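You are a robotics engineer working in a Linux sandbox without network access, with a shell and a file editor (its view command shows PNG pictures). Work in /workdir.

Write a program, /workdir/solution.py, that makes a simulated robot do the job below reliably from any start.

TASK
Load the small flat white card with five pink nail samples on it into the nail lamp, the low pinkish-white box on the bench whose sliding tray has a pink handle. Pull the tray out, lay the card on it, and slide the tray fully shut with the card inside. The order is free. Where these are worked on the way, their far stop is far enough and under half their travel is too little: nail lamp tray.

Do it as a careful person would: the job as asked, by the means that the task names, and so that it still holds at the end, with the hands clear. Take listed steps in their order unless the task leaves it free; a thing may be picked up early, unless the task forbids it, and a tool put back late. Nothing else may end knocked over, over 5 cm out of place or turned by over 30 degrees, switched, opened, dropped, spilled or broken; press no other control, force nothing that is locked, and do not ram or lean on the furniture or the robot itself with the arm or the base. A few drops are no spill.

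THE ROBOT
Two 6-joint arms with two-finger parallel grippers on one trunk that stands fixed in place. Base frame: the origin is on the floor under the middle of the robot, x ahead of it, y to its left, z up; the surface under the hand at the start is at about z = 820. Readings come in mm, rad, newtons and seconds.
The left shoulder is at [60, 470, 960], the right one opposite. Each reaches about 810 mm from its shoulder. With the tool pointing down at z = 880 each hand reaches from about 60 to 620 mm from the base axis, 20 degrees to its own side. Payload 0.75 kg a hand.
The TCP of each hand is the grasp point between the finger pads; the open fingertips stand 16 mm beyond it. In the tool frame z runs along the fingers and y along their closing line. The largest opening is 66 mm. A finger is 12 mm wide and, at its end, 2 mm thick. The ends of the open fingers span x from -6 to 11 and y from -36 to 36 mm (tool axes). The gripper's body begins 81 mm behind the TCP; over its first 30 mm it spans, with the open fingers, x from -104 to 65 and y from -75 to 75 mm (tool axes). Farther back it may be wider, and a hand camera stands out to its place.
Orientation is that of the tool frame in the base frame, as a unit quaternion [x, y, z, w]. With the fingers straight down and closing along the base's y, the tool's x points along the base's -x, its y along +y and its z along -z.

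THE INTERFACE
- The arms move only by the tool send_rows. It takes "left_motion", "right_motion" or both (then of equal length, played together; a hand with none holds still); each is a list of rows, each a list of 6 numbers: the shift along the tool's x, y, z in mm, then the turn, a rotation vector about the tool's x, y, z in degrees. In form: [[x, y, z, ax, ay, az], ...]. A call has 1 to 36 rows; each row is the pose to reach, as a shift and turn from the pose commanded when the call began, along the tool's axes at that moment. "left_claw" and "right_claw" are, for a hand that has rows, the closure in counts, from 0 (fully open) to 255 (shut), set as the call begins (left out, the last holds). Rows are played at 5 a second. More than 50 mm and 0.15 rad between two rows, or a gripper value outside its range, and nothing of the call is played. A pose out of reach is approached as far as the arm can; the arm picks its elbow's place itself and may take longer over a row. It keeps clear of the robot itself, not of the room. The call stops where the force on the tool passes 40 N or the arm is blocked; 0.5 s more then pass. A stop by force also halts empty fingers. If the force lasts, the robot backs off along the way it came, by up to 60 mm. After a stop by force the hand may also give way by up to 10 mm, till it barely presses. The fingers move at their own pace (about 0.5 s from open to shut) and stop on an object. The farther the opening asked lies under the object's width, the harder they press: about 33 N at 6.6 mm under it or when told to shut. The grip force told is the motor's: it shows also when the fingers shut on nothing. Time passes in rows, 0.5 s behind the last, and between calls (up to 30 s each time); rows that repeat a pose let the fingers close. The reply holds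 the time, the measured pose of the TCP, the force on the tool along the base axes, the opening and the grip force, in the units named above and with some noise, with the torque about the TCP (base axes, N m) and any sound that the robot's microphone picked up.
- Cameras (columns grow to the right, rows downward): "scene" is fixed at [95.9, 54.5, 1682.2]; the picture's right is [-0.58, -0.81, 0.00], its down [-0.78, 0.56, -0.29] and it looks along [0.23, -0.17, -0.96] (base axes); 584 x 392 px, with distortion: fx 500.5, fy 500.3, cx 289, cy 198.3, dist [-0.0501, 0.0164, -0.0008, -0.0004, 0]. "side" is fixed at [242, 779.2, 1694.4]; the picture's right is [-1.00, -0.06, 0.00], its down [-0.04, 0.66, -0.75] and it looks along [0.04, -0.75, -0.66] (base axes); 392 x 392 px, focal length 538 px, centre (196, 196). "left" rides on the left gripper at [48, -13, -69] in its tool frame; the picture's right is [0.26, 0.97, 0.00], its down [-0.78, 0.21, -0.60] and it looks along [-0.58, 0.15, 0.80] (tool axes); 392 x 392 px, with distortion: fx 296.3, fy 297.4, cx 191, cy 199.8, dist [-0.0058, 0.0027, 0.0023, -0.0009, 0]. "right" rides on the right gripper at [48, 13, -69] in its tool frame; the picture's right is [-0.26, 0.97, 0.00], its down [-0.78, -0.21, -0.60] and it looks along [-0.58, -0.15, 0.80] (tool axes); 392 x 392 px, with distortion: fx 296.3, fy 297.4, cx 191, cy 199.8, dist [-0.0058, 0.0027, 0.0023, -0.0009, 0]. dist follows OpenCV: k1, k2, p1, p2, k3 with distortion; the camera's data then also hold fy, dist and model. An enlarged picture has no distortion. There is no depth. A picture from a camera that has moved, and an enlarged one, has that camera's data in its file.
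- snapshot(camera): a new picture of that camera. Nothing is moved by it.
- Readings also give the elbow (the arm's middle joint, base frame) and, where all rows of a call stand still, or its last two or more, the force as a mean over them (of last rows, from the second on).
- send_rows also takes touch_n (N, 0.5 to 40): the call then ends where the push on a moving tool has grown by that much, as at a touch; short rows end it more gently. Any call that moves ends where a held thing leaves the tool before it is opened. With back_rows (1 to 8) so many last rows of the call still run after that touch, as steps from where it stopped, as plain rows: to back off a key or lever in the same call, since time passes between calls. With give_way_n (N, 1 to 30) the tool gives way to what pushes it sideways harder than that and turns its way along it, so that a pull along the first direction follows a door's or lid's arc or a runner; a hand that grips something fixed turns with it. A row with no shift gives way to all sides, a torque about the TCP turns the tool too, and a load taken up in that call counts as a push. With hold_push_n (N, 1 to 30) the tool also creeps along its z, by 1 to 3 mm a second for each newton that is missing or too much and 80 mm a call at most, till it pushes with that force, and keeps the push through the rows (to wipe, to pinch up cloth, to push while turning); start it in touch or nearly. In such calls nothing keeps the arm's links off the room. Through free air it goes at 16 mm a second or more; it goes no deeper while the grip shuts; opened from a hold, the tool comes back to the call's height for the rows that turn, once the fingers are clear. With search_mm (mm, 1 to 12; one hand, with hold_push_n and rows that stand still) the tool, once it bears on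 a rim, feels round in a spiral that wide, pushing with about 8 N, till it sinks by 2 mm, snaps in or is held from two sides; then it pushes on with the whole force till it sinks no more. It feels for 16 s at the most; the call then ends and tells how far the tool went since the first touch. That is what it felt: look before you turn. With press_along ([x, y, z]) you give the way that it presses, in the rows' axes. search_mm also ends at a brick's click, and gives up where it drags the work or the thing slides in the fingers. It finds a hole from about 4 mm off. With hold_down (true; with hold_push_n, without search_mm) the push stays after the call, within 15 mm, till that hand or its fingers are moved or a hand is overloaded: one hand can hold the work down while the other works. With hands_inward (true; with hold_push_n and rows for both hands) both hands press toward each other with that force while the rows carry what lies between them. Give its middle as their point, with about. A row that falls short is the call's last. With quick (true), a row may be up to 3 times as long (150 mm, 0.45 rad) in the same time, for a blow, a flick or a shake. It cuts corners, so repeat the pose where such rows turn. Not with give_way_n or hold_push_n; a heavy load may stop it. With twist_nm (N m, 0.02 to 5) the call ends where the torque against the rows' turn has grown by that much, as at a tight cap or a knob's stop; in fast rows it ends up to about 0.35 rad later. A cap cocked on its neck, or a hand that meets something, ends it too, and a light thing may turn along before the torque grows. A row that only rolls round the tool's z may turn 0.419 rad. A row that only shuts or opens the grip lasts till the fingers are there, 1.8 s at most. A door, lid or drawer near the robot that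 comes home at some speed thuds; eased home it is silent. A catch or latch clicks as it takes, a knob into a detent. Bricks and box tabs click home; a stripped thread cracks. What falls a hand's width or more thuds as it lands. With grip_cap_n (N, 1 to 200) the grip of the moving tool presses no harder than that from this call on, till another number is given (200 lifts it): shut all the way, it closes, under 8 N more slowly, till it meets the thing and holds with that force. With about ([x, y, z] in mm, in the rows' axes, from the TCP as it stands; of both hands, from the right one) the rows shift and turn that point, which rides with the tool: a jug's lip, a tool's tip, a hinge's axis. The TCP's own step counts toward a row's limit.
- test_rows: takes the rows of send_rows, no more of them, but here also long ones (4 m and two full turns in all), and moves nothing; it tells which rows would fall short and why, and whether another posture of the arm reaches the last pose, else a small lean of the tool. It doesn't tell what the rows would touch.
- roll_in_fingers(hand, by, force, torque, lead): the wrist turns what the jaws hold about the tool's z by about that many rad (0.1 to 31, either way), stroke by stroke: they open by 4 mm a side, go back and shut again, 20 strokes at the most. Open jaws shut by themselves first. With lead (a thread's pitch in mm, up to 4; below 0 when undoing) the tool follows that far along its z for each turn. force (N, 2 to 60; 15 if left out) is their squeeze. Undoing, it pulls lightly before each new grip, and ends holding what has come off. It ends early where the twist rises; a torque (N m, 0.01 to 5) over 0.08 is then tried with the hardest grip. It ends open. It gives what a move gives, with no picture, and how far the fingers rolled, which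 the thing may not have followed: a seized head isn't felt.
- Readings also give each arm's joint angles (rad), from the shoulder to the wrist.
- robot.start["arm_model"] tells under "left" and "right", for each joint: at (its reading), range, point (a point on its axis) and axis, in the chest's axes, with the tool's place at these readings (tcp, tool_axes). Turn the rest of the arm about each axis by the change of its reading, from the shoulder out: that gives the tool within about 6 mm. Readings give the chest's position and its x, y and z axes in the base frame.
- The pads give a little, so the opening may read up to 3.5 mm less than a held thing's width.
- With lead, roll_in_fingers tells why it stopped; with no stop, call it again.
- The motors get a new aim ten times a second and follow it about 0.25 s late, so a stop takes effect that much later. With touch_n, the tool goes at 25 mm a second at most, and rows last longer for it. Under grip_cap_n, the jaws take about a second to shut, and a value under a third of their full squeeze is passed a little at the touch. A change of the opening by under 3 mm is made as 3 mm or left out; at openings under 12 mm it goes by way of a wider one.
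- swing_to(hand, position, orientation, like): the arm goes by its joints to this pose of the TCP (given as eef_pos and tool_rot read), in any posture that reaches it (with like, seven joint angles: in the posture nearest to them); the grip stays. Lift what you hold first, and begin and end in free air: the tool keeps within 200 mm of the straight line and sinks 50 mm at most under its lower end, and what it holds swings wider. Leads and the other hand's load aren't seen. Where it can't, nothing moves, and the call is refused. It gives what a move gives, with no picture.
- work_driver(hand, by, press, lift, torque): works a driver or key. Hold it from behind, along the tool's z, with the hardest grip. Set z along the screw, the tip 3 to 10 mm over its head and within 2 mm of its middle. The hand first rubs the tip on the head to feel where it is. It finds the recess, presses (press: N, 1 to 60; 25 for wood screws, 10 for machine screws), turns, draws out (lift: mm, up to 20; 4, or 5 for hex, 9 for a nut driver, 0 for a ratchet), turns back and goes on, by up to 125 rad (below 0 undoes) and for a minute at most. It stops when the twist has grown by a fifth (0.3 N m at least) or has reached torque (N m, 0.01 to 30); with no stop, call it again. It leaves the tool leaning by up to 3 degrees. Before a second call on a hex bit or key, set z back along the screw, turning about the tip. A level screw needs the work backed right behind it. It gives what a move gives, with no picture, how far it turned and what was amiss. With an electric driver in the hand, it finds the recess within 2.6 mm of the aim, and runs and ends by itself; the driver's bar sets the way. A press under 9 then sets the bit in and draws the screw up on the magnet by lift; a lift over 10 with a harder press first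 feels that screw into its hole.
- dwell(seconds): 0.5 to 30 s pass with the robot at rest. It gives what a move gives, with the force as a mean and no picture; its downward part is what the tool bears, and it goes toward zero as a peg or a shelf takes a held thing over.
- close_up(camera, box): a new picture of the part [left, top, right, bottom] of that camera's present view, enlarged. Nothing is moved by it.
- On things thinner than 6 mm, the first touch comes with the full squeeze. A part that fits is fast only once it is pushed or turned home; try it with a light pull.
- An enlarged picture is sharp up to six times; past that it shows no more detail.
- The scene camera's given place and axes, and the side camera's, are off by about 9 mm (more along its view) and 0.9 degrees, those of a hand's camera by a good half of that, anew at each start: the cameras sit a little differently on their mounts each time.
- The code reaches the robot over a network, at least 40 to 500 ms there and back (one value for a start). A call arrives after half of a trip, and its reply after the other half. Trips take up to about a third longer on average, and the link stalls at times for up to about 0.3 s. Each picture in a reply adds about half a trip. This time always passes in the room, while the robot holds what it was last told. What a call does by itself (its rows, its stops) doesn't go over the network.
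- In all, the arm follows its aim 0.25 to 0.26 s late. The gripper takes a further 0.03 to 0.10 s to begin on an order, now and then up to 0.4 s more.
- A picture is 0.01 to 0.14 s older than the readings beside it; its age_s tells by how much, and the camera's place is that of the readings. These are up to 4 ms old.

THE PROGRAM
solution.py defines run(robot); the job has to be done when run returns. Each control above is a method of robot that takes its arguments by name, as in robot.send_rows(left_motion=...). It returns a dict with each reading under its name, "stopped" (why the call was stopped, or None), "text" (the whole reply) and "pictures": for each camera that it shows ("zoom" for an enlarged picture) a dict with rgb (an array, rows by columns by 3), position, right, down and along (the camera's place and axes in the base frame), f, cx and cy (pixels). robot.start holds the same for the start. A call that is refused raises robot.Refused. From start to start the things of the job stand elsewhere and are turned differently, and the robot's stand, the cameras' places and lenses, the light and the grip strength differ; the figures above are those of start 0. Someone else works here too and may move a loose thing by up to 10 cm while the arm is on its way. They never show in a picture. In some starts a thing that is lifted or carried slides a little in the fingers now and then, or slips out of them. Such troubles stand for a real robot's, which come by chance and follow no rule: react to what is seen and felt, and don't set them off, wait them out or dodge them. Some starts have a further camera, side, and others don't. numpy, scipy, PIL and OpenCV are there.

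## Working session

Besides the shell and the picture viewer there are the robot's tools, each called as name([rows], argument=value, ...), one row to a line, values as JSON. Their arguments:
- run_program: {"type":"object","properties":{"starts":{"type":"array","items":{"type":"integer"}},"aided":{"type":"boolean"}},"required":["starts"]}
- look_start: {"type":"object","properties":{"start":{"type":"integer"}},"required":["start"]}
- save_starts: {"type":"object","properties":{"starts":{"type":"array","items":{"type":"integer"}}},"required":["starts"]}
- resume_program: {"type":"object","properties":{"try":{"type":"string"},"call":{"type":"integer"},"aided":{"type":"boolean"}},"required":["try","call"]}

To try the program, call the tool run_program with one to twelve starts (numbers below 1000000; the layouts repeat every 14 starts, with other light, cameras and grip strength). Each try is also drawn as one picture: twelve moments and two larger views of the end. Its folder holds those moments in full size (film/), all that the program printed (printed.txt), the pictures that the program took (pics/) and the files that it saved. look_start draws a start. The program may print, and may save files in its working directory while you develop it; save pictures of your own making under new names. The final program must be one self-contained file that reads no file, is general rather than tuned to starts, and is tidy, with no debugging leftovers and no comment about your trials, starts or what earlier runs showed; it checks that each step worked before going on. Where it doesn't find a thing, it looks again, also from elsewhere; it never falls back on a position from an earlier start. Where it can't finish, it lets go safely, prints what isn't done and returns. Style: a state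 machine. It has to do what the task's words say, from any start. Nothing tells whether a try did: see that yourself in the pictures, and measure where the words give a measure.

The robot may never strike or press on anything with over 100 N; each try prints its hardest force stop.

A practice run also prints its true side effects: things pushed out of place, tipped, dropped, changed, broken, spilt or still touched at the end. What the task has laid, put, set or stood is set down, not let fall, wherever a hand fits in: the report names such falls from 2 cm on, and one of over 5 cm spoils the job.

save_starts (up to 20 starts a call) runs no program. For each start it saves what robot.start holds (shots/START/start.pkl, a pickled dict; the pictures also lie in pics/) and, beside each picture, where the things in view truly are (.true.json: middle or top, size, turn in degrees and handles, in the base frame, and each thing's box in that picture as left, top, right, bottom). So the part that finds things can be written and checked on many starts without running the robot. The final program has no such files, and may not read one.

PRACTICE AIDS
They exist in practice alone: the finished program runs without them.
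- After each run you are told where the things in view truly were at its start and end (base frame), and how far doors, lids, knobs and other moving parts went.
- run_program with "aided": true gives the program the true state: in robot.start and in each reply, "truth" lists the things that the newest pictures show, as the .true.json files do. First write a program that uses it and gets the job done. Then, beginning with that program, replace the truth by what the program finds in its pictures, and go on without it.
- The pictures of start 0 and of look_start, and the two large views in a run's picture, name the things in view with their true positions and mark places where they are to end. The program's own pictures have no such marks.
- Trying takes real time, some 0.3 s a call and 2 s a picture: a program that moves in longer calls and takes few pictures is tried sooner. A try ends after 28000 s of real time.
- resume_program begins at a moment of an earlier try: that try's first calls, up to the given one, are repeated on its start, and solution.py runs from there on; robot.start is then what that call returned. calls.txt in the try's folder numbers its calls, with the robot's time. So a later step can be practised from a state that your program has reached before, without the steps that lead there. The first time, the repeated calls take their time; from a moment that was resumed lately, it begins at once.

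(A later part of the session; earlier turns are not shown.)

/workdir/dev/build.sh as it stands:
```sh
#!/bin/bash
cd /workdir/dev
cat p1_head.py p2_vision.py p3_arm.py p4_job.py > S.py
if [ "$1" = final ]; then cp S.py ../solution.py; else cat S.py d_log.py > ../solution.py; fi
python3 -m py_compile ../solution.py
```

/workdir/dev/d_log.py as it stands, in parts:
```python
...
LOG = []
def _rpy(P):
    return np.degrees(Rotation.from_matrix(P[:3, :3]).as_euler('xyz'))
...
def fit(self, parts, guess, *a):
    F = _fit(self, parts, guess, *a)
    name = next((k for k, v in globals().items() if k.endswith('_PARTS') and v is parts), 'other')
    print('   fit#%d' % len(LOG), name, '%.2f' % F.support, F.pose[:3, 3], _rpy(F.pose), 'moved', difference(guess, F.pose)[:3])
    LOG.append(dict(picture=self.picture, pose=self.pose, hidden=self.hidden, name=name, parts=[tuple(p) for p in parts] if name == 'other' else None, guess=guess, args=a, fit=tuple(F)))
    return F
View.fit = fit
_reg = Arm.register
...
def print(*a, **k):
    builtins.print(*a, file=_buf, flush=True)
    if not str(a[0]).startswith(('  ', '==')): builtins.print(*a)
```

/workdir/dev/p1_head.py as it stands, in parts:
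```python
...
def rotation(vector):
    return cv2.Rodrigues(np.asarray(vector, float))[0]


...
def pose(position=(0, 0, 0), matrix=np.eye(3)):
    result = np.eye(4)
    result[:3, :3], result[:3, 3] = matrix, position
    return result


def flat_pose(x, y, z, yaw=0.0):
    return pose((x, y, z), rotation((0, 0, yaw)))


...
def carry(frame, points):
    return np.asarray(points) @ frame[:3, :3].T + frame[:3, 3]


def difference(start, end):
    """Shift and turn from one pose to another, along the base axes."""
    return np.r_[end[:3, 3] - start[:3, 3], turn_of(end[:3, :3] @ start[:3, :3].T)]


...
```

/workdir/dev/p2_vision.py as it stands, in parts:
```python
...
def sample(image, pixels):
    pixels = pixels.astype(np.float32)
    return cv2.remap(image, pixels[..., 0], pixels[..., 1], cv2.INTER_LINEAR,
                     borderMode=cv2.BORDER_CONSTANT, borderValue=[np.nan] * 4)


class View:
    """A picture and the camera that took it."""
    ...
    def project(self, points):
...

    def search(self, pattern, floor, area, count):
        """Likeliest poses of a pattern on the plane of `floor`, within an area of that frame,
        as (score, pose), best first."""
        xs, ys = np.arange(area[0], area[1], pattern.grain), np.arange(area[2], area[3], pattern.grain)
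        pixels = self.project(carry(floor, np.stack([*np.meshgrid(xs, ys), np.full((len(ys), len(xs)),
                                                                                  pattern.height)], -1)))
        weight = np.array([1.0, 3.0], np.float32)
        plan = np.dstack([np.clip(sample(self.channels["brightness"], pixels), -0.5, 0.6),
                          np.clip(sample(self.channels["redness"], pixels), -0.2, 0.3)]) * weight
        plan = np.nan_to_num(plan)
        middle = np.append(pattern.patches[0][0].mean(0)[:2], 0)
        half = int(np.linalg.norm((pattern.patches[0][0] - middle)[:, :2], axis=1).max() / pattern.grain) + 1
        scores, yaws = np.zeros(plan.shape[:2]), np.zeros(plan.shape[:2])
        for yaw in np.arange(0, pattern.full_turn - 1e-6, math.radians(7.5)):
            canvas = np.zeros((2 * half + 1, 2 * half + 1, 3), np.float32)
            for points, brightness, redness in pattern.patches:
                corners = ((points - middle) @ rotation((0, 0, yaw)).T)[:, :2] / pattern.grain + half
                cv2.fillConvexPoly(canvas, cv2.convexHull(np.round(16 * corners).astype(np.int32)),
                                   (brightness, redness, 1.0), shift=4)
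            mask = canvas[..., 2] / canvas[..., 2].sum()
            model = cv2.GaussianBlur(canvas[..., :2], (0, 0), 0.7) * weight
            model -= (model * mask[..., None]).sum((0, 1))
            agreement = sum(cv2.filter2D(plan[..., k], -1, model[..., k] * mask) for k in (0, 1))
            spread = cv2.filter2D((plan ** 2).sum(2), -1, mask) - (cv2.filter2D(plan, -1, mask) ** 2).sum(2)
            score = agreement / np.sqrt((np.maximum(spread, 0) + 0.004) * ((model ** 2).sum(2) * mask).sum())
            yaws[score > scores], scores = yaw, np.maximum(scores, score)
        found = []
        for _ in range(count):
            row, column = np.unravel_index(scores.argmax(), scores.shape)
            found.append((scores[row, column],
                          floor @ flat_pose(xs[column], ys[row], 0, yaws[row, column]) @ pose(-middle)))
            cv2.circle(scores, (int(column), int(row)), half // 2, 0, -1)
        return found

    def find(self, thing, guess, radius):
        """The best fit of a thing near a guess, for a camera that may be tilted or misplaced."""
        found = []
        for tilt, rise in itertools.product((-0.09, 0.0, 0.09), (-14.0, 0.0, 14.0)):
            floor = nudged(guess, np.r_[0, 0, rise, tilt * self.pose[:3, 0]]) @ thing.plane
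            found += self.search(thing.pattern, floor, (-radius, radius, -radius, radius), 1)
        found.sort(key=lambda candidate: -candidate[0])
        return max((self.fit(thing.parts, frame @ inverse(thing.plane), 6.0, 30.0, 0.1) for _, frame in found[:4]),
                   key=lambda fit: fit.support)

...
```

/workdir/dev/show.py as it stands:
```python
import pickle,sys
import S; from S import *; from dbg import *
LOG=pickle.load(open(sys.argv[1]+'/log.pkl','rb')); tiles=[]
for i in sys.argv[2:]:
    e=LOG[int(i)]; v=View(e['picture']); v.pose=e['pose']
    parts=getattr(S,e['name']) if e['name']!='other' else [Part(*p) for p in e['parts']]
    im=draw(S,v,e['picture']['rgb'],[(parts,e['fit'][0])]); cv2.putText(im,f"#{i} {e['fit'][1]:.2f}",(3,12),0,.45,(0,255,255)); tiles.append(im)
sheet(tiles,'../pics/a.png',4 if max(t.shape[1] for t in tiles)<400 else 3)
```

View /workdir/pics/a.png

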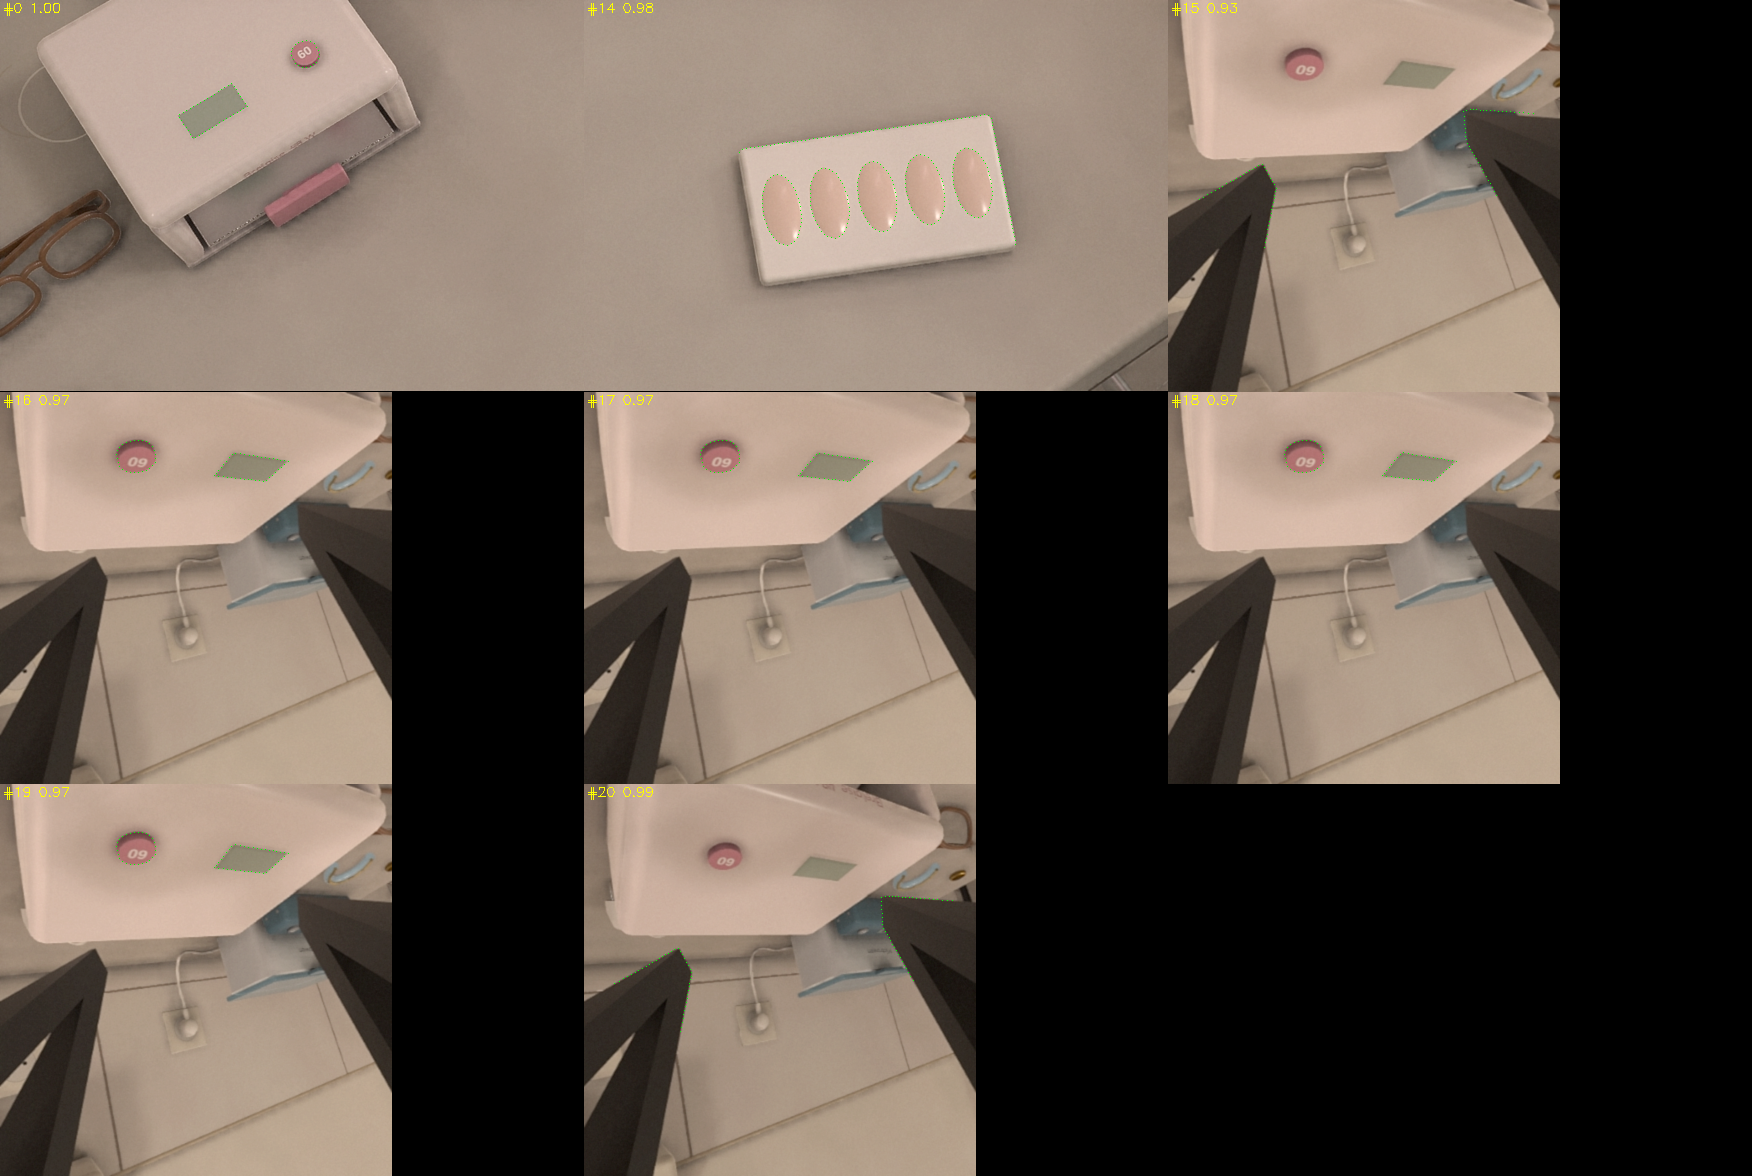

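```bash
cd /workdir/dev; python3 - <<'EOF'
p=open('p2_vision.py').read()
a=p.index("    def search(self"); b=p.index("    def find(self")
p=p[:a]+'''    def search(self, pattern, floor, area, count):
        """Likeliest poses of a pattern on the plane of `floor`, within an area of that frame,
        as (score, pose), best first."""
        middle = np.append(pattern.patches[0][0].mean(0)[:2], 0)
        half = int(np.linalg.norm((pattern.patches[0][0] - middle)[:, :2], axis=1).max() / pattern.grain) + 1
        border = half * pattern.grain
        xs, ys = (np.arange(low - border, high + border, pattern.grain) + offset
                  for low, high, offset in zip(area[::2], area[1::2], middle))
        grid = np.stack([*np.meshgrid(xs, ys), np.full((len(ys), len(xs)), pattern.height)], -1)
        pixels, weight = self.project(carry(floor, grid)), np.array([1.0, 3.0], np.float32)
        plan = np.nan_to_num(np.dstack([np.clip(sample(self.channels["brightness"], pixels), -0.5, 0.6),
                                        np.clip(sample(self.channels["redness"], pixels), -0.2, 0.3)]) * weight)
        scores, yaws = np.zeros(plan.shape[:2]), np.zeros(plan.shape[:2])
        for yaw in np.arange(0, pattern.full_turn - 1e-6, math.radians(7.5)):
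            canvas = np.zeros((2 * half + 1, 2 * half + 1, 3), np.float32)
            for points, brightness, redness in pattern.patches:
                corners = ((points - middle) @ rotation((0, 0, yaw)).T)[:, :2] / pattern.grain + half
                cv2.fillConvexPoly(canvas, cv2.convexHull(np.round(16 * corners).astype(np.int32)),
                                   (brightness, redness, 1.0), shift=4)
            mask = canvas[..., 2] / canvas[..., 2].sum()
            model = cv2.GaussianBlur(canvas[..., :2], (0, 0), 0.7) * weight
            model -= (model * mask[..., None]).sum((0, 1))
            agreement = sum(cv2.filter2D(plan[..., k], -1, model[..., k] * mask) for k in (0, 1))
            spread = cv2.filter2D((plan ** 2).sum(2), -1, mask) - (cv2.filter2D(plan, -1, mask) ** 2).sum(2)
            score = agreement / np.sqrt((np.maximum(spread, 0) + 0.004) * ((model ** 2).sum(2) * mask).sum())
            yaws[score > scores], scores = yaw, np.maximum(scores, score)
        scores = np.pad(scores[half:-half, half:-half], half)
        found = []
        for _ in range(count):
            row, column = np.unravel_index(scores.argmax(), scores.shape)
            found.append((scores[row, column],
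                          floor @ flat_pose(xs[column], ys[row], 0, yaws[row, column]) @ pose(-middle)))
            cv2.circle(scores, (int(column), int(row)), half // 2, 0, -1)
        return found

'''+p[b:]
open('p2_vision.py','w').write(p)
p=open('d_log.py').read()
p=p.replace('''    print('   fit#%d' % len(LOG), name, '%.2f' % F.support, F.pose[:3, 3], _rpy(F.pose), 'moved', difference(guess, F.pose)[:3])
    LOG.append(dict(picture=self.picture, pose=self.pose, hidden=self.hidden, name=name, parts=[tuple(p) for p in parts] if name == 'other' else None, guess=guess, args=a, fit=tuple(F)))
    return F
''','''    entry = dict(picture=self.picture, pose=self.pose, hidden=self.hidden, name=name, parts=[tuple(p) for p in parts] if name == 'other' else None, guess=guess, args=a, fit=tuple(F))
    if _GROUP is None: _record(entry)
    else: _GROUP.append(entry)
    return F
_GROUP = None
def _record(e):
    P, s = e['fit']
    print('   fit#%d' % len(LOG), e['name'], '%.2f' % s, P[:3, 3], _rpy(P), 'moved', difference(e['guess'], P)[:3])
    LOG.append(e)
def _grouped(f):
    def g(self, *a):
        global _GROUP
        _GROUP = []
        r = f(self, *a)
        group, _GROUP = _GROUP, None
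        e = max(group, key=lambda e: e['fit'][1])
        if f.__name__ == 'find': e['guess'] = a[1]; e['radius'] = a[2]
        _record(e)
        return r
    return g
View.find = _grouped(View.find); View.travel = _grouped(View.travel)
''')
p+='''MAX_SURVEYS = 7
'''
open('d_log.py','w').write(p)
EOF
./build.sh
```

```text
(no output)
```

run_program(starts=[0], aided=true)

```text
start 0: the program ran to its end; ended at 227 s after 169 calls; force stops 0; side effects: none; picture: runs/009_start0/film.png
truly, at the start (base frame, mm): nail lamp tray middle [551.0, 50.0, 831.0], slid to 0.0 (shut 0.0, open 115.0); nail sample card middle [312.0, -202.0, 823.0], turned 63.0 degrees; squeegee middle [360.0, 260.0, 832.0], turned 90.0 degrees; nail lamp start button middle [535.0, 0.0, 909.0], slid to -0.0 (shut 0.0, open 2.0); folded glasses middle [550.0, 230.0, 841.0], turned -82.0 degrees; nail lamp middle [570.0, 50.0, 864.0], turned -90.0 degrees; glass cleaner spray middle [430.0, 425.0, 955.0], turned -30.0 degrees; wax tablet middle [620.0, -220.0, 829.0], turned -90.0 degrees; tap aerator middle [550.0, 380.0, 827.0], turned -90.0 degrees; wax tablet middle [620.0, -280.0, 829.0], turned -90.0 degrees; battery tester middle [545.0, -407.0, 829.0], turned -90.0 degrees; rechargeable battery middle [630.0, -360.0, 845.0], turned -90.0 degrees; mouth guard middle [634.0, 343.0, 826.0], turned -60.0 degrees; wax warmer dial middle [703.0, -210.0, 860.0], turned to 0.0 degrees (shut 0.0, open 160.0); rechargeable battery middle [630.0, -395.0, 845.0], turned -90.0 degrees
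truly, at the end (base frame, mm): nail lamp tray middle [551.0, 45.0, 831.0], slid to 0.7 (shut 0.0, open 115.0); nail sample card middle [552.0, 31.0, 835.0], turned 34.0 degrees; nail lamp bed top [555.0, 46.0, 832.0], turned -87.0 degrees; glass cleaner spray middle [430.0, 425.0, 955.0], turned -30.0 degrees; gel brush middle [360.0, -750.0, 825.0], turned 90.0 degrees; squeegee middle [360.0, 260.0, 832.0], turned 90.0 degrees; battery tester test button middle [545.0, -464.0, 839.0], slid to -0.0 (shut 0.0, open 2.0); battery tester middle [545.0, -407.0, 829.0], turned -90.0 degrees; electric toothbrush button middle [605.0, -550.0, 920.0], slid to -0.0 (shut 0.0, open 2.0)
truly, parts that move: nail lamp tray slides from 0 (shut) to 115 (open) mm: 0 at the start, 0 to 112.2 on the way, 0.7 at the end; nail lamp start button slides from 0 (shut) to 2 (open) mm: -0 at the start, -0 to -0 on the way, -0 at the end; wax warmer dial turns from 0 (shut) to 160 (open) degrees: 0 at the start, 0 to 0 on the way, 0 at the end; battery tester test button slides from 0 (shut) to 2 (open) mm: -0 at the start, -0 to -0 on the way, -0 at the end; wax warmer lid turns from 0 (shut) to 100 (open) degrees: -0 at the start, -0 to -0 on the way, -0 at the end; ultrasonic cleaner start button slides from 0 (shut) to 2 (open) mm: -0 at the start, -0 to -0 on the way, -0 at the end; dental drawer slides from 0 (shut) to 495 (open) mm: 0 at the start, 0 to 0 on the way, 0 at the end; nails drawer slides from 0 (shut) to 495 (open) mm: 0 at the start, 0 to 0 on the way, 0 at the end
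approach_card: the card has moved
Done: the card is in the lamp and the tray is shut.
```

```bash
cd /workdir/dev; cut -c1-200 ../runs/009_start0/log.txt | sed -e 's/  */ /g' | head -175
```

```text
== survey lamp [570.0, 50.0, 864.0] -90.0 tilt 0 | tray 0.0 | card [312.0, -202.0, 823.0] 63.0 tilt 0
 send r tip [ 200.1 -509.9 1064.9] len 360 left [ 0.1 2. -2.5] [-0.5 1.1 0.2] F [8.4, 0.0, 5.1] w 66.0 t 2.9 
 send l tip [ 199.7 510.1 1064.9] len 388 left [-1.4 -2.3 -5.1] [0.7 1. 0. ] F [9.2, 1.0, 5.4] w 66.0 t 5.9 
 fit#0 LAMP_PARTS 1.00 [497.7 67.1 820. ] [ 0. 0. -1.2] moved [-0.3 0.1 -0. ]
 fit#1 HANDLE_PARTS 0.83 [494.8 67.2 820. ] [-0. 0.2 -1.1] moved [-2.9 0.1 0. ]
 fit#2 CARD_PARTS 0.98 [ 326.2 -184.3 816. ] [ 0. -0. 62.8] moved [ 0.7 -0.8 -4. ]
 lamp [497.7 67.1 820. ] -1.2 travel 0.0 card (array([ 325.2, -183.2, 820. ]), 63) False
== choose_grasp tray 0.0 | card [312.0, -202.0, 823.0] 63.0 tilt 0
 grasp right lean 25 margin 29 True
== steady_lamp tray 0.0 | card [312.0, -202.0, 823.0] 63.0 tilt 0
 send r tip [498.9 6.3 973.7] len 596 left [ 4.7 -2.4 17.8] [ 0.7 -1.6 -0.1] F [-12.1, -15.1, -2.2] w 66.0 t 14.4 
 send r tip [498.9 6.3 973.7] len 19 left [ 0.1 -0.5 9. ] [ 0.8 -0.4 -0.1] F [-1.2, 0.8, -7.7] w 66.0 t 15.3 
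 send r tip [498.9 6.3 973.7] len 9 left [-1.2 0.2 -0.1] [ 0.1 -0.1 0.1] F [-0.1, 0.8, -9.6] w 66.0 t 16.3 
 fit#3 other 0.99 [2.2 2.2 0.6] [ 0.2 -0.2 -0.4] moved [-0.8 0.4 1.8]
 fit#4 LAMP_PARTS 0.97 [482.9 56.3 824.9] [-0.8 -2.1 2.3] moved [-14.8 -10.8 4.9]
 error r [17.5 7.9 -6. ] [ 0.8 2.1 -3.4]
 send r tip [498.9 6.3 973.7] len 21 left [-0.6 3. 0.1] [-0.5 0.2 0.3] F [13.7, 16.8, 0.8] w 66.0 t 20.6 
 fit#5 LAMP_PARTS 0.95 [496.7 67.2 821. ] [ 0.1 0.3 -0.8] moved [-1. 0.1 1. ]
 error r [17.4 8.3 -6.9] [ 0.7 1.9 -3.7]
 grip r (255,) 0.0 25.0
 send r tip [596.3 -2.9 946.5] len 101 left [-0.3 -2.4 -8.7] [-0.8 0.2 0. ] F [-19.1, -15.3, -3.0] w 0.0 t 27.1 
 send r tip [596.3 -2.9 946.5] len 9 left [-0.2 0.4 1.8] [ 0.1 -0.3 -0.1] F [-7.1, -5.9, 1.6] w 0.0 t 28.1 
 send r tip [596.3 -2.9 921.5] len 23 left [-1.2 0.6 -0.5] [ 0.2 -0.1 0.1] F [4.2, 1.4, 5.5] w 0.0 t 29.3 
 hold r moved [ 5.5 4.9 -13.4] tip [603.6 1.8 909.2] [3.8, 3.8, 14.8] None ["right joints allow a turn about the tool's z of: [3.142, -2.967]"]
== take_handle lamp [571.0, 51.0, 864.0] -90.0 tilt 0 | tray 0.0 | card [312.0, -202.0, 823.0] 63.0 tilt 0
 send l tip [432.9 68.4 939.3] len 514 left [ 3.4 -1.7 16.8] [-0.9 -1.5 -0.2] F [-8.3, 15.3, -0.7] w 66.0 t 37.5 
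 send l tip [432.9 68.4 939.3] len 17 left [ 1.4 -0. 4.6] [-0.6 -0.3 0.1] F [-0.2, 1.7, -8.2] w 66.0 t 38.5 
 fit#6 other 0.90 [ 2.5 -2.6 1.5] [-0.1 -0.1 0.2] moved [-0.1 0.1 -0.9]
 fit#7 HANDLE_PARTS 0.92 [474.4 64.9 804.9] [-0.5 7.6 -0.9] moved [-23.3 -2.2 -15.1]
 error l [4.6 1.6 7.3] [ 0.4 -7.6 -0.3]
 send l tip [458.7 67.9 902.4] len 45 left [ 2. 3.5 -7.3] [0.6 0.3 0.1] F [-12.8, 15.5, -1.5] w 66.0 t 40.1 
 send l tip [458.7 67.9 902.4] len 8 left [-0.9 0.7 2.4] [-0.2 -0.1 0.3] F [-0.7, 1.0, 4.1] w 66.0 t 41.1 
 fit#8 other 0.98 [ 2.5 -2.6 1.6] [ 0. -0. 0.2] moved [-1. 0.4 2.2]
 fit#9 HANDLE_PARTS 1.00 [494.9 64. 820.7] [ 0.1 -0.5 -0.5] moved [-2.8 -3.1 0.7]
 error l [8.2 5.4 6.9] [ 0.2 -7.2 -1. ]
 send l tip [473. 67.6 882. ] len 20 left [1.1 0.2 0.5] [-0.1 0. -0.1] F [-12.4, 14.9, 1.6] w 66.0 t 42.6 
 fit#10 HANDLE_PARTS 1.00 [497.1 67.6 819.3] [-0.1 -0. -1.2] moved [-0.6 0.5 -0.7]
 error l [8.9 4.6 7.6] [ 0.4 -7.2 -1. ]
 send l tip [481.6 67.5 869.7] len 15 left [1.7 0.3 0.1] [ 0.1 -0.1 -0.1] F [-12.4, 14.5, 2.1] w 66.0 t 43.7 
 fit#11 HANDLE_PARTS 1.00 [497.4 67.5 820. ] [-0. -0.4 -1.1] moved [-0.3 0.4 0. ]
 error l [9.7 4.3 7.7] [ 0.4 -6.8 -1. ]
 send l tip [488. 67.3 860.7] len 11 left [-0.4 0.4 -2.4] [ 0.3 -0.1 0.3] F [-8.7, 10.2, 2.6] w 66.0 t 44.8 
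 fit#12 HANDLE_PARTS 1.00 [497.8 67.7 819.5] [-0. -0.3 -1.1] moved [ 0.1 0.5 -0.5]
 error l [9.8 3.7 8.3] [ 0.4 -6.5 -1.1]
 send l tip [494.8 67.2 850.8] len 14 left [-0.7 0. -0. ] [-0.2 -0. -0.1] F [-12.7, 14.7, 2.1] w 66.0 t 46.1 
 fit#13 HANDLE_PARTS 0.99 [497.5 67.4 819.6] [-0.1 -0.2 -1.2] moved [-0.2 0.3 -0.4]
 error l [10.2 3.4 8.7] [ 0.5 -6.3 -1.1]
 send l tip [501.7 67. 841. ] len 11 left [-1.7 -0.3 0.4] [-0.2 -0.2 -0.2] F [-12.1, 13.9, 2.1] w 66.0 t 47.4 
 fit#14 HANDLE_PARTS 0.92 [497.8 67.3 819.8] [ 0.2 0.1 -1. ] moved [ 0.1 0.2 -0.2]
 error l [10. 3.3 9. ] [ 0.4 -6.4 -1.2]
 grip l (255, 20.0) 59.7 19.2
== slide_tray lamp [571.0, 51.0, 864.0] -90.0 tilt 0 | tray -0.0 | card [312.0, -202.0, 823.0] 63.0 tilt 0
 send l tip [388.8 69.5 840.7] len 115 left [-3. -2.3 -0.3] [-0.4 0.7 0.1] F [12.6, -16.8, -3.1] w 59.7 t 54.1 
 send l tip [388.8 69.5 840.7] len 4 left [-1.2 -1.6 -0.3] [-0.2 0.1 0.2] F [0.3, 8.1, -2.6] w 59.7 t 55.1 
== let_go lamp [570.0, 52.0, 864.0] -90.0 tilt 0 | tray 112.1 | card [312.0, -202.0, 823.0] 63.0 tilt 0
 grip l (0,) 66.0 0.1
 send l tip [360. 68. 877.8] len 45 left [ 0.4 -0.9 4.9] [-0.3 -0.1 0. ] F [8.1, -15.2, -6.0] w 66.0 t 58.5 
 send l tip [345.4 69.4 950.6] len 79 left [-0.7 0.4 1.3] [-0.2 -0.2 0.1] F [0.0, 1.4, -9.3] w 66.0 t 59.7 
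 send l tip [ 199.7 510.1 1064.9] len 479 left [ 4.1 -1.6 3.7] [ 2.3 -0.1 0. ] F [-1.6, -2.5, -10.5] w 66.0 t 63.0 
 send r tip [603.6 1.8 954.2] len 45 left [ 3.3 1.8 29.3] [ 1.8 -2.4 -0.2] F [-6.0, -5.3, -5.3] w 0.0 t 64.6 
 grip r (0,) 65.7 0.1
 send r tip [575.4 -20.6 957.5] len 45 left [-1.5 -0.6 8.4] [ 0.5 -0.2 -0.1] F [16.8, 16.5, -2.0] w 65.7 t 68.1 
 send r tip [563.6 -31.5 966.8] len 25 left [1.2 0.7 1.6] [ 0. -0.1 0. ] F [16.0, 15.3, 0.4] w 65.7 t 69.1 
 send r tip [ 200.1 -509.9 1064.9] len 580 left [ 2.4 1.2 -0.8] [-1.6 2.1 0.2] F [4.6, 1.0, -3.6] w 65.7 t 72.9 
== survey tray 112.2 | card [312.0, -202.0, 823.0] 63.0 tilt 0
 fit#15 LAMP_PARTS 1.00 [496.9 68.6 819.8] [ 0. 0. -0.9] moved [-1.1 1.6 -0.2]
 fit#16 HANDLE_PARTS 1.00 [382. 68.9 819.8] [-0. 0.1 -0.9] moved [ 0.1 -1.5 -0. ]
 fit#17 CARD_PARTS 0.98 [ 326.2 -184.3 816.1] [ 0. -0. 62.8] moved [ 0.7 -0.8 -3.9]
 lamp [496.8 68.6 820. ] -0.9 travel 112.0 card (array([ 325.2, -183.2, 820. ]), 63) False
== choose_grasp tray 112.2 | card [312.0, -202.0, 823.0] 63.0 tilt 0
 grasp right lean 25 margin 27 True
== gauge_tray tray 112.2 | card [312.0, -202.0, 823.0] 63.0 tilt 0
 send r tip [342.7 46.8 942.7] len 586 left [ 3.2 1.4 10.9] [ 1.3 -0.8 0. ] F [-8.3, -20.1, -4.0] w 65.7 t 81.2 
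 send r tip [342.7 46.8 942.7] len 11 left [0.4 0.2 7. ] [ 0.8 -0.3 0.1] F [-0.6, 0.2, -6.0] w 65.7 t 82.2 
 send r tip [342.7 46.8 942.7] len 7 left [0.4 1.3 2.4] [ 0.5 -0.2 0.1] F [9.5, 23.2, 1.6] w 65.7 t 83.1 
 fit#18 HANDLE_PARTS 1.00 [371.2 62.2 821.3] [-0.3 0.3 2.8] moved [-13.6 -8.2 1.3]
 error r [11.8 9.7 -1.6] [ 0.3 -0.3 -3.8]
 send r tip [357.5 55. 906.5] len 33 left [-0.2 -0.3 -7.1] [-0.8 0.5 -0.1] F [0.6, 4.1, 5.3] w 65.7 t 84.3 
 send r tip [357.5 55. 906.5] len 7 left [-1.6 -0.3 -1.1] [-0.1 0.2 -0. ] F [-7.6, -16.2, -1.2] w 65.7 t 85.4 
 fit#19 HANDLE_PARTS 1.00 [382.6 70.5 819.7] [-0.1 -0.4 -0.8] moved [-2.3 0.1 -0.3]
 error r [14.8 9.4 -1.1] [ 0.4 0.1 -3.9]
== approach_card lamp [569.0, 52.0, 864.0] -90.0 tilt 0 | tray 112.2 | card [312.0, -202.0, 823.0] 63.0 tilt 0
 send r tip [ 303.9 -224.6 921.8] len 288 left [-0.3 1.7 1.1] [-0.6 -0.3 -0.2] F [9.1, 8.6, -2.6] w 65.7 t 88.1 
 fit#20 CARD_PARTS 1.00 [ 332.7 -189.8 821.4] [-3. -0.8 62.4] moved [ 7.5 -6.6 1.4]
 error r [14.8 9.4 -1.4] [ 1. 3.2 -3.9]
 send r tip [ 312.8 -214.7 885.6] len 38 left [-1.3 1.5 0.7] [-0. -0. 0.2] F [2.5, -1.1, 6.0] w 65.7 t 92.2 
 fit#21 CARD_PARTS 1.00 [ 313.1 -171.3 820.9] [ 0.2 -0.1 63.3] moved [-13.4 17.2 0.9]
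 error r [14.8 9.4 -2.2] [ 0.8 3.1 -3.9]
approach_card: the card has moved
== let_go lamp [569.0, 52.0, 864.0] -90.0 tilt 0 | tray 112.2 | card [273.0, -155.0, 823.0] 65.0 tilt 0
 send r tip [ 304.5 -232. 924.9] len 45 left [-2.9 1.2 -0.8] [ 0. -0.1 0.1] F [-0.4, 2.0, -9.6] w 65.7 t 96.7 
 send r tip [ 302.4 -242.4 952.7] len 29 left [0.4 0.6 0.2] [-0. 0.1 -0.1] F [1.3, 2.5, -8.9] w 65.7 t 97.7 
 send r tip [ 200.1 -509.9 1064.9] len 289 left [0.9 0.7 3.3] [-0.8 0.2 -0. ] F [-5.1, 3.8, -7.8] w 65.7 t 100.9 
== survey tray 112.2 | card [273.0, -155.0, 823.0] 65.0 tilt 0
 fit#22 LAMP_PARTS 1.00 [496.4 68.7 820.8] [ 0. 0. -1.1] moved [-1.6 1.7 0.8]
 fit#23 HANDLE_PARTS 1.00 [381.7 69. 820.8] [ 0. 0.2 -1. ] moved [ 0.3 -1.9 0. ]
 fit#24 CARD_PARTS 1.00 [ 287.2 -137.4 816.8] [ 0. -0. 64.] moved [ 0.7 -0.4 -3.2]
 lamp [496.7 68.7 820. ] -1.1 travel 111.8 card (array([ 286.5, -136.7, 820. ]), 64) False
== choose_grasp tray 112.2 | card [273.0, -155.0, 823.0] 65.0 tilt 0
 grasp right lean 25 margin 27 True
== gauge_tray tray 112.2 | card [273.0, -155.0, 823.0] 65.0 tilt 0
 send r tip [342.8 47.2 942.7] len 585 left [0.8 3. 8. ] [ 1.5 -0. 0. ] F [-7.4, -19.7, -2.0] w 65.7 t 109.5 
 send r tip [342.8 47.2 942.7] len 9 left [ 0. -1.4 0.7] [ 0.2 -0.2 0.1] F [-2.4, -3.9, -4.7] w 65.7 t 110.5 
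 fit#25 HANDLE_PARTS 1.00 [371.6 61.8 821.5] [-0.5 0.3 2.6] moved [-13.4 -9. 1.5]
 error r [11.9 9.8 -1.8] [ 0.6 -0.3 -3.7]
 send r tip [357.6 55.4 906.5] len 35 left [-1.3 2.1 0.2] [-0. -0. -0.1] F [0.6, 3.4, 6.3] w 65.7 t 111.9 
 fit#26 HANDLE_PARTS 1.00 [382.4 71.3 819.1] [ 0.1 -0.1 -0.7] moved [-2.6 0.5 -0.9]
 error r [14.6 9.8 -0.8] [ 0.4 -0.1 -4.1]
== approach_card lamp [569.0, 52.0, 864.0] -90.0 tilt 0 | tray 112.2 | card [273.0, -155.0, 823.0] 65.0 tilt 0
 send r tip [ 266.1 -178.5 921.8] len 253 left [-0.9 -2.2 0.8] [-0.9 0.4 -0.1] F [5.9, 11.6, -3.2] w 65.7 t 114.5 
 fit#27 CARD_PARTS 1.00 [ 293.8 -139.3 823.3] [-3.1 -1.6 63.4] moved [ 7.3 -2.6 3.3]
 error r [14.6 9.8 -2.5] [ 0.3 3.3 -4.1]
 send r tip [ 273.6 -165.7 885.6] len 36 left [2.3 1. 0.9] [ 0.1 -0.5 -0.1] F [1.6, 0.0, 7.5] w 65.7 t 118.7 
 fit#28 CARD_PARTS 1.00 [ 285.1 -137.4 821.1] [ 0.3 -0. 63.8] moved [-1.7 1.9 1.1]
 error r [14.6 9.8 -3.6] [ 0.1 3.1 -4.1]
 send r tip [ 277.7 -153.6 860.2] len 27 left [-1.3 1.4 -0.1] [ 0.1 0.1 -0.3] F [-6.3, -7.9, 4.4] w 65.7 t 123.0 
 fit#29 CARD_PARTS 1.00 [ 284.7 -137.4 820.3] [ 0. 0. 63.9] moved [-0.8 0.3 0.3]
 error r [14.6 9.8 -3.9] [ 0.1 3. -4.1]
 send r tip [ 281. -145. 840.2] len 22 left [-2.5 3. 0.9] [-0. 0.3 0.3] F [-4.1, -8.9, 3.8] w 65.7 t 126.0 
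 fit#30 CARD_PARTS 1.00 [ 284.2 -136.9 820.2] [-0. 0. 64.] moved [-0.6 0.5 0.2]
 error r [14.6 9.8 -4.1] [ 0.2 3. -4.1]
== pick_card lamp [569.0, 52.0, 864.0] -90.0 tilt 0 | tray 112.2 | card [273.0, -155.0, 823.0] 65.0 tilt 0
 send r tip [ 284.2 -136.9 819.6] len 22 left [-1. 2.7 -1.3] [-0. 0.3 0.2] F [-5.7, -8.5, 4.7] w 65.7 t 128.0 
 grip r (255, 10.0) 44.6 9.4
 fit#31 CARD_PARTS 0.97 [ 284.9 -135.2 820.4] [-0.1 0.1 64. ] moved [-0.7 1.4 1.4]
 send r tip [ 284.2 -136.9 852.1] len 31 left [-1. 3.4 2.4] [ 0.2 -0.2 -0.1] F [-0.6, 0.2, -11.2] w 44.6 t 133.3 
 fit#32 CARD_PARTS 0.94 [ 284.3 -138.7 848.8] [-0.3 0.2 64.1] moved [-1. 1.6 0.1]
== carry_card lamp [569.0, 52.0, 864.0] -90.0 tilt 0 | tray 112.2 | card [273.0, -157.0, 852.0] 65.0 tilt 0
 send r tip [434.1 -75.1 852.1] len 162 left [-1.1 1.5 -1.7] [ 0.1 -0.3 -0. ] F [-10.1, -11.3, -0.1] w 44.6 t 136.3 
 fit#33 CARD_PARTS 0.95 [434.8 -76.1 853.1] [-0.2 0.3 29.4] moved [-0.6 0.6 0.4]
 send r tip [451.5 54.6 852.1] len 132 left [-0.6 -0.5 4.6] [ 0.2 -0.2 -0.1] F [-13.1, -22.2, -1.2] w 44.6 t 138.8 
 fit#34 CARD_PARTS 0.81 [452.6 56. 846.2] [ 0.1 -0.2 30. ] moved [ 0.5 1. -0.3]
== lay_card lamp [569.0, 52.0, 864.0] -90.0 tilt 0 | tray 112.2 | card [439.0, 37.0, 845.0] 31.0 tilt 3
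 send r tip [450.5 54.3 833.1] len 15 left [-0.4 -0.1 -3.3] [-0.2 0.4 -0.2] F [2.4, 4.4, 9.5] w 44.6 t 140.4 
 send r tip [450.5 54.3 833.1] len 3 left [-0.8 -0.7 -4.4] [-0.2 0.4 0.1] F [-13.1, -21.2, 5.0] w 44.6 t 141.4 
== let_go lamp [569.0, 52.0, 864.0] -90.0 tilt 0 | tray 112.2 | card [439.0, 37.0, 835.0] 30.0 tilt 1
 grip r (0,) 66.0 0.0
 send r tip [432.7 47.8 878.8] len 45 left [-0.7 2.9 18.6] [ 1.3 -1.3 0.5] F [12.0, 19.8, -3.3] w 66.0 t 144.8 
 send r tip [424.2 39.9 952.9] len 93 left [ 2.6 -0. -2.9] [-0. 0.3 -0.2] F [4.1, 6.1, -5.7] w 66.0 t 146.2 
 send r tip [ 200.1 -509.9 1064.9] len 585 left [-2.2 8.1 6.3] [-2.7 -0.3 0.1] F [1.8, 1.5, -8.2] w 66.0 t 149.9 
== survey tray 112.2 | card [438.0, 27.0, 835.0] 33.0 tilt 0
 fit#35 LAMP_PARTS 1.00 [495.9 60.2 820. ] [0. 0. 1.7] moved [ 0.9 -0.8 -0. ]
 fit#36 HANDLE_PARTS 1.00 [381.2 55.3 820. ] [-0. 0.2 1.8] moved [ 0.3 -1.5 0. ]
 fit#37 CARD_PARTS 0.95 [452.3 44.2 835.3] [ 0.1 -0.1 33. ] moved [-6.7 1.2 15.3]
 lamp [495.9 60.2 820. ] 1.7 travel 111.9 card (array([453.7, 44.2, 832. ]), 33) True
== steady_lamp tray 112.2 | card [438.0, 27.0, 835.0] 33.0 tilt 0
 send r tip [497.7 2.1 973.7] len 594 left [ 2.1 -1.9 14.3] [1.5 0.3 0.1] F [-11.1, -13.7, -1.1] w 66.0 t 158.8 
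 send r tip [497.7 2.1 973.7] len 15 left [ 0.3 -0. 7.3] [ 1. -0.4 -0.1] F [-1.0, -0.6, -9.2] w 66.0 t 159.7 
 send r tip [497.7 2.1 973.7] len 7 left [-0. 0.4 -0.3] [ 0.2 -0. 0. ] F [12.0, 14.1, -1.0] w 66.0 t 160.7 
 fit#38 LAMP_PARTS 0.99 [481.2 49.7 825.2] [-0.7 -2.2 5.5] moved [-14.7 -10.5 5.2]
 error r [17.4 8.3 -6.1] [ 0.5 2.2 -3.8]
 send r tip [497.7 2.1 973.7] len 20 left [0.3 1.3 0.1] [-0.1 0.1 0.1] F [14.5, 15.3, 0.6] w 66.0 t 165.4 
 fit#39 LAMP_PARTS 0.97 [495.9 60.1 820.1] [-0.1 0.1 1.7] moved [ 0. -0. 0.1]
 error r [16.9 8. -6.4] [ 0.7 2.1 -3.8]
 grip r (255,) 0.0 25.8
 send r tip [597.9 -4.8 946.5] len 106 left [ -2.9 -0.8 -10.7] [-0.6 0.1 0.1] F [-19.1, -15.8, -4.0] w 0.0 t 172.3 
 send r tip [597.9 -4.8 946.5] len 11 left [-0.4 -0.1 0.9] [ 0.2 -0. -0. ] F [14.2, 11.5, 3.3] w 0.0 t 173.2 
 send r tip [597.9 -4.8 921.5] len 24 left [ 2. -0.8 0.9] [-0.2 0.2 -0.4] F [2.2, 2.5, 5.8] w 0.0 t 174.4 
 hold r moved [ 5.3 4.7 -11.6] tip [601.8 1.2 909.6] [5.9, 5.4, 16.4] None ["right joints allow a turn about the tool's z of: [3.142, -2.967]"]
== take_handle lamp [569.0, 48.0, 864.0] -87.0 tilt 0 | tray 112.2 | card [439.0, 27.0, 835.0] 34.0 tilt 0
 send l tip [319.3 55. 939.3] len 487 left [-4.2 -1.2 5.9] [-1.7 0.5 -0.3] F [-4.5, 16.9, -2.2] w 66.0 t 182.5 
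 fit#40 HANDLE_PARTS 0.83 [358.9 56.3 805.4] [1. 7.6 2.5] moved [-25.2 -0.6 -14.6]
 error l [6.8 3. 7.8] [-0.7 -7.6 -0.8]
 send l tip [345.1 55.7 902.4] len 41 left [ 0.4 -1.6 0.2] [0. 0. 0.] F [-6.8, 13.2, 1.0] w 66.0 t 183.9 
 fit#41 HANDLE_PARTS 1.00 [381.5 53. 821. ] [0. 0.1 2.3] moved [-2.6 -3.9 1. ]
 error l [9.2 7.3 6.7] [-0.8 -7.7 -1.3]
 send l tip [359.4 56.2 882. ] len 23 left [ 3.6 -1.7 1.3] [ 0. -0.2 0.3] F [-7.9, 14.4, 1.2] w 66.0 t 185.3 
 fit#42 HANDLE_PARTS 1.00 [383.4 57.8 819.8] [-0.3 -0. 1.4] moved [-0.7 0.9 -0.2]
 error l [10. 5.9 6.9] [-0.4 -7.6 -1.1]
 send l tip [368. 56.4 869.7] len 16 left [-0.4 1.4 -0.4] [-0.1 -0.3 -0.3] F [-7.8, 15.5, 2.4] w 66.0 t 186.4 
 fit#43 HANDLE_PARTS 1.00 [383.9 57. 819.5] [-0.1 -0.5 1.8] moved [-0.2 0.1 -0.5]
 error l [10.7 5.7 7.5] [-0.3 -7.2 -1.2]
 send l tip [374.3 56.6 860.7] len 11 left [ 0.6 1.4 -0.2] [-0.2 -0.1 -0.2] F [1.4, -4.3, 5.1] w 66.0 t 187.5 
 fit#44 HANDLE_PARTS 1.00 [384.1 57.4 819.8] [ 0.2 -0.4 2. ] moved [-0. 0.5 -0.2]
 error l [11.1 5.4 7.9] [-0.5 -6.7 -1.5]
```

View /workdir/runs/009_start0/film.png

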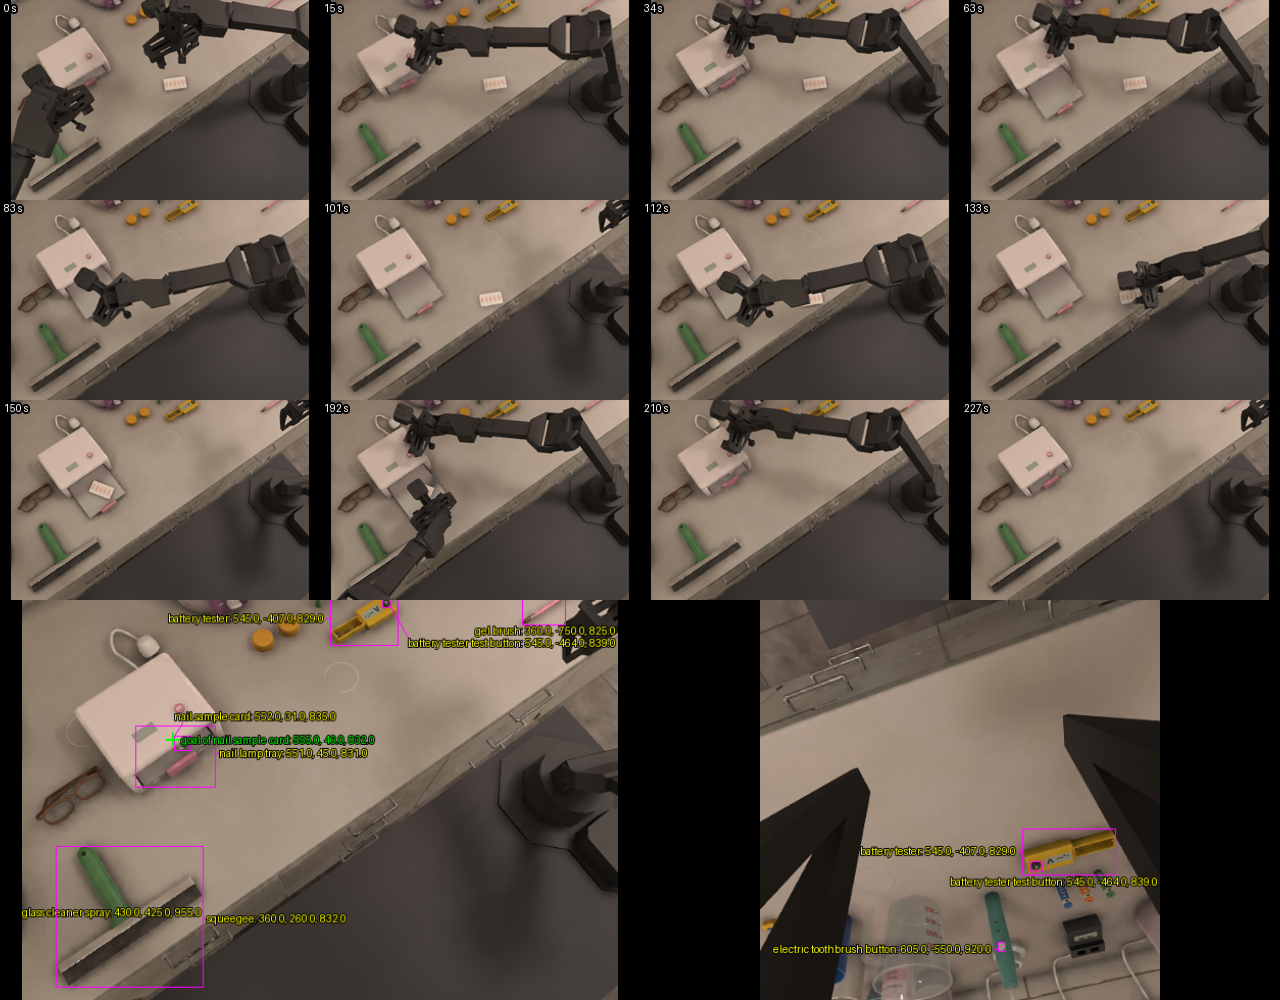

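```bash
cd /workdir/dev; cut -c1-200 ../runs/009_start0/log.txt | sed -e 's/  */ /g' | tail -n +176; python3 show.py ../runs/009_start0 18 30 31 32 33 34 40 46
```

```text
 send l tip [381.2 56.8 850.8] len 13 left [-0.4 -1. 0.3] [0.1 0. 0.2] F [0.8, -4.6, 6.7] w 66.0 t 188.9 
 fit#45 HANDLE_PARTS 0.98 [384.2 57.3 819.6] [-0.1 -0. 1.5] moved [ 0.1 0.4 -0.4]
 error l [11. 4.9 8.3] [-0.4 -6.7 -1.3]
 send l tip [388.1 57. 841. ] len 12 left [ 1.5 -0.1 1. ] [-0. -0.3 -0.2] F [-8.2, 14.3, 3.1] w 66.0 t 190.2 
 fit#46 HANDLE_PARTS 0.92 [384.1 57. 819.6] [0.3 0.1 2.2] moved [-0. 0.1 -0.4]
 error l [10.9 5. 8.7] [-0.7 -6.9 -1.8]
 grip l (255, 20.0) 59.7 18.7
== slide_tray lamp [569.0, 48.0, 864.0] -87.0 tilt 0 | tray 112.1 | card [439.0, 27.0, 835.0] 34.0 tilt 0
 TEXT heard: thud
 send l tip [503.3 59.8 840.7] len 116 left [3.1 1.3 1.1] [ 0.1 -0.5 -0.2] F [-19.1, 22.5, 1.8] w 59.7 t 196.8 
 send l tip [503.3 59.8 840.7] len 4 left [1.7 1.8 1.1] [ 0.1 -0.3 0.1] F [-13.3, 9.2, 4.5] w 59.7 t 197.7 
== let_go lamp [571.0, 46.0, 864.0] -87.0 tilt 0 | tray -0.0 | card [553.0, 31.0, 835.0] 34.0 tilt 0
 grip l (0,) 66.0 0.1
 send l tip [480.8 60.8 877.2] len 45 left [-0.5 -0.9 12. ] [-0.6 -0.6 0. ] F [15.7, -18.4, -3.8] w 66.0 t 201.2 
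 send l tip [467. 61.4 950.6] len 87 left [ 0.4 -1.2 -3. ] [ 0.1 0.1 -0.1] F [-0.6, 2.6, -8.2] w 66.0 t 202.5 
 send l tip [ 199.7 510.1 1064.9] len 530 left [ 2.1 -2.1 5.1] [ 2.2 -0.2 0. ] F [2.7, -1.5, -8.5] w 66.0 t 206.1 
 send r tip [601.8 1.2 954.6] len 45 left [ 1.6 4.3 31.4] [ 2.2 -3. 0.5] F [-5.3, -5.0, -6.9] w 0.0 t 207.5 
 grip r (0,) 65.7 0.1
 send r tip [575.7 -24.3 955.5] len 45 left [ 1.3 -1.5 10. ] [ 0.4 -0.7 -0.5] F [17.8, 15.9, 0.1] w 65.7 t 211.0 
 send r tip [561.2 -34.4 963.4] len 25 left [ 0.4 -0.4 -1.9] [-0.2 0.2 0.1] F [15.8, 15.5, -0.4] w 65.7 t 212.0 
 send r tip [ 200.1 -509.9 1064.9] len 578 left [2.3 3. 0.8] [-1.8 2.1 0.5] F [2.7, 0.7, -6.2] w 65.7 t 215.9 
== survey tray 0.7 | card [552.0, 31.0, 835.0] 34.0 tilt 0
 fit#47 LAMP_PARTS 1.00 [498.4 58.4 819.9] [0. 0. 2.] moved [ 0.4 -2.6 -0.1]
 fit#48 HANDLE_PARTS 0.81 [494.8 58.3 819.9] [-0. 0.2 2.1] moved [-3.6 -0.1 0. ]
 fit#49 CARD_PARTS 0.11 [535.9 56.7 758. ] [ 0. 0. 94.2] moved [ 30.4 0.2 -62. ]
 fit#50 CARD_PARTS 0.07 [555.8 122.4 835.9] [-0. -0. 91.9] moved [-9.7 1.4 15.9]
 fit#51 CARD_PARTS 0.10 [577. 218. 833.9] [ 0. -0. 90.4] moved [-9.5 -3.5 13.9]
 fit#52 CARD_PARTS 0.02 [585.2 -6.3 818. ] [-0. 0. 43.5] moved [-1.3 0.2 -2. ]
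 fit#53 LAMP_PARTS 0.98 [478.8 34.1 801.7] [0. 0. 3.] moved [ 4.8 -20.9 -18.3]
 fit#54 HANDLE_PARTS 1.00 [475.2 39.1 801.7] [-0. 0.2 3. ] moved [-3.6 5.1 -0. ]
 fit#55 CARD_PARTS 0.09 [ 729.3 -197.2 815.5] [ -0. -0. 120.] moved [ 1.8 1.3 -4.5]
 fit#56 CARD_PARTS 0.10 [478. 37.1 820.8] [-0. 0. 88.6] moved [-0.5 0.1 0.8]
 fit#57 CARD_PARTS 0.00 [523.5 35.5 820. ] [ 0. 0. 90.] moved [0. 0. 0.]
 fit#58 CARD_PARTS 0.14 [ 630.9 -427.2 808.9] [ -0. -0. 116.7] moved [ 3.9 -12.7 -11.1]
Done: the card is in the lamp and the tray is shut.
 lamp [498.4 58.4 820. ] 2.0 travel 0.7 card None True
```

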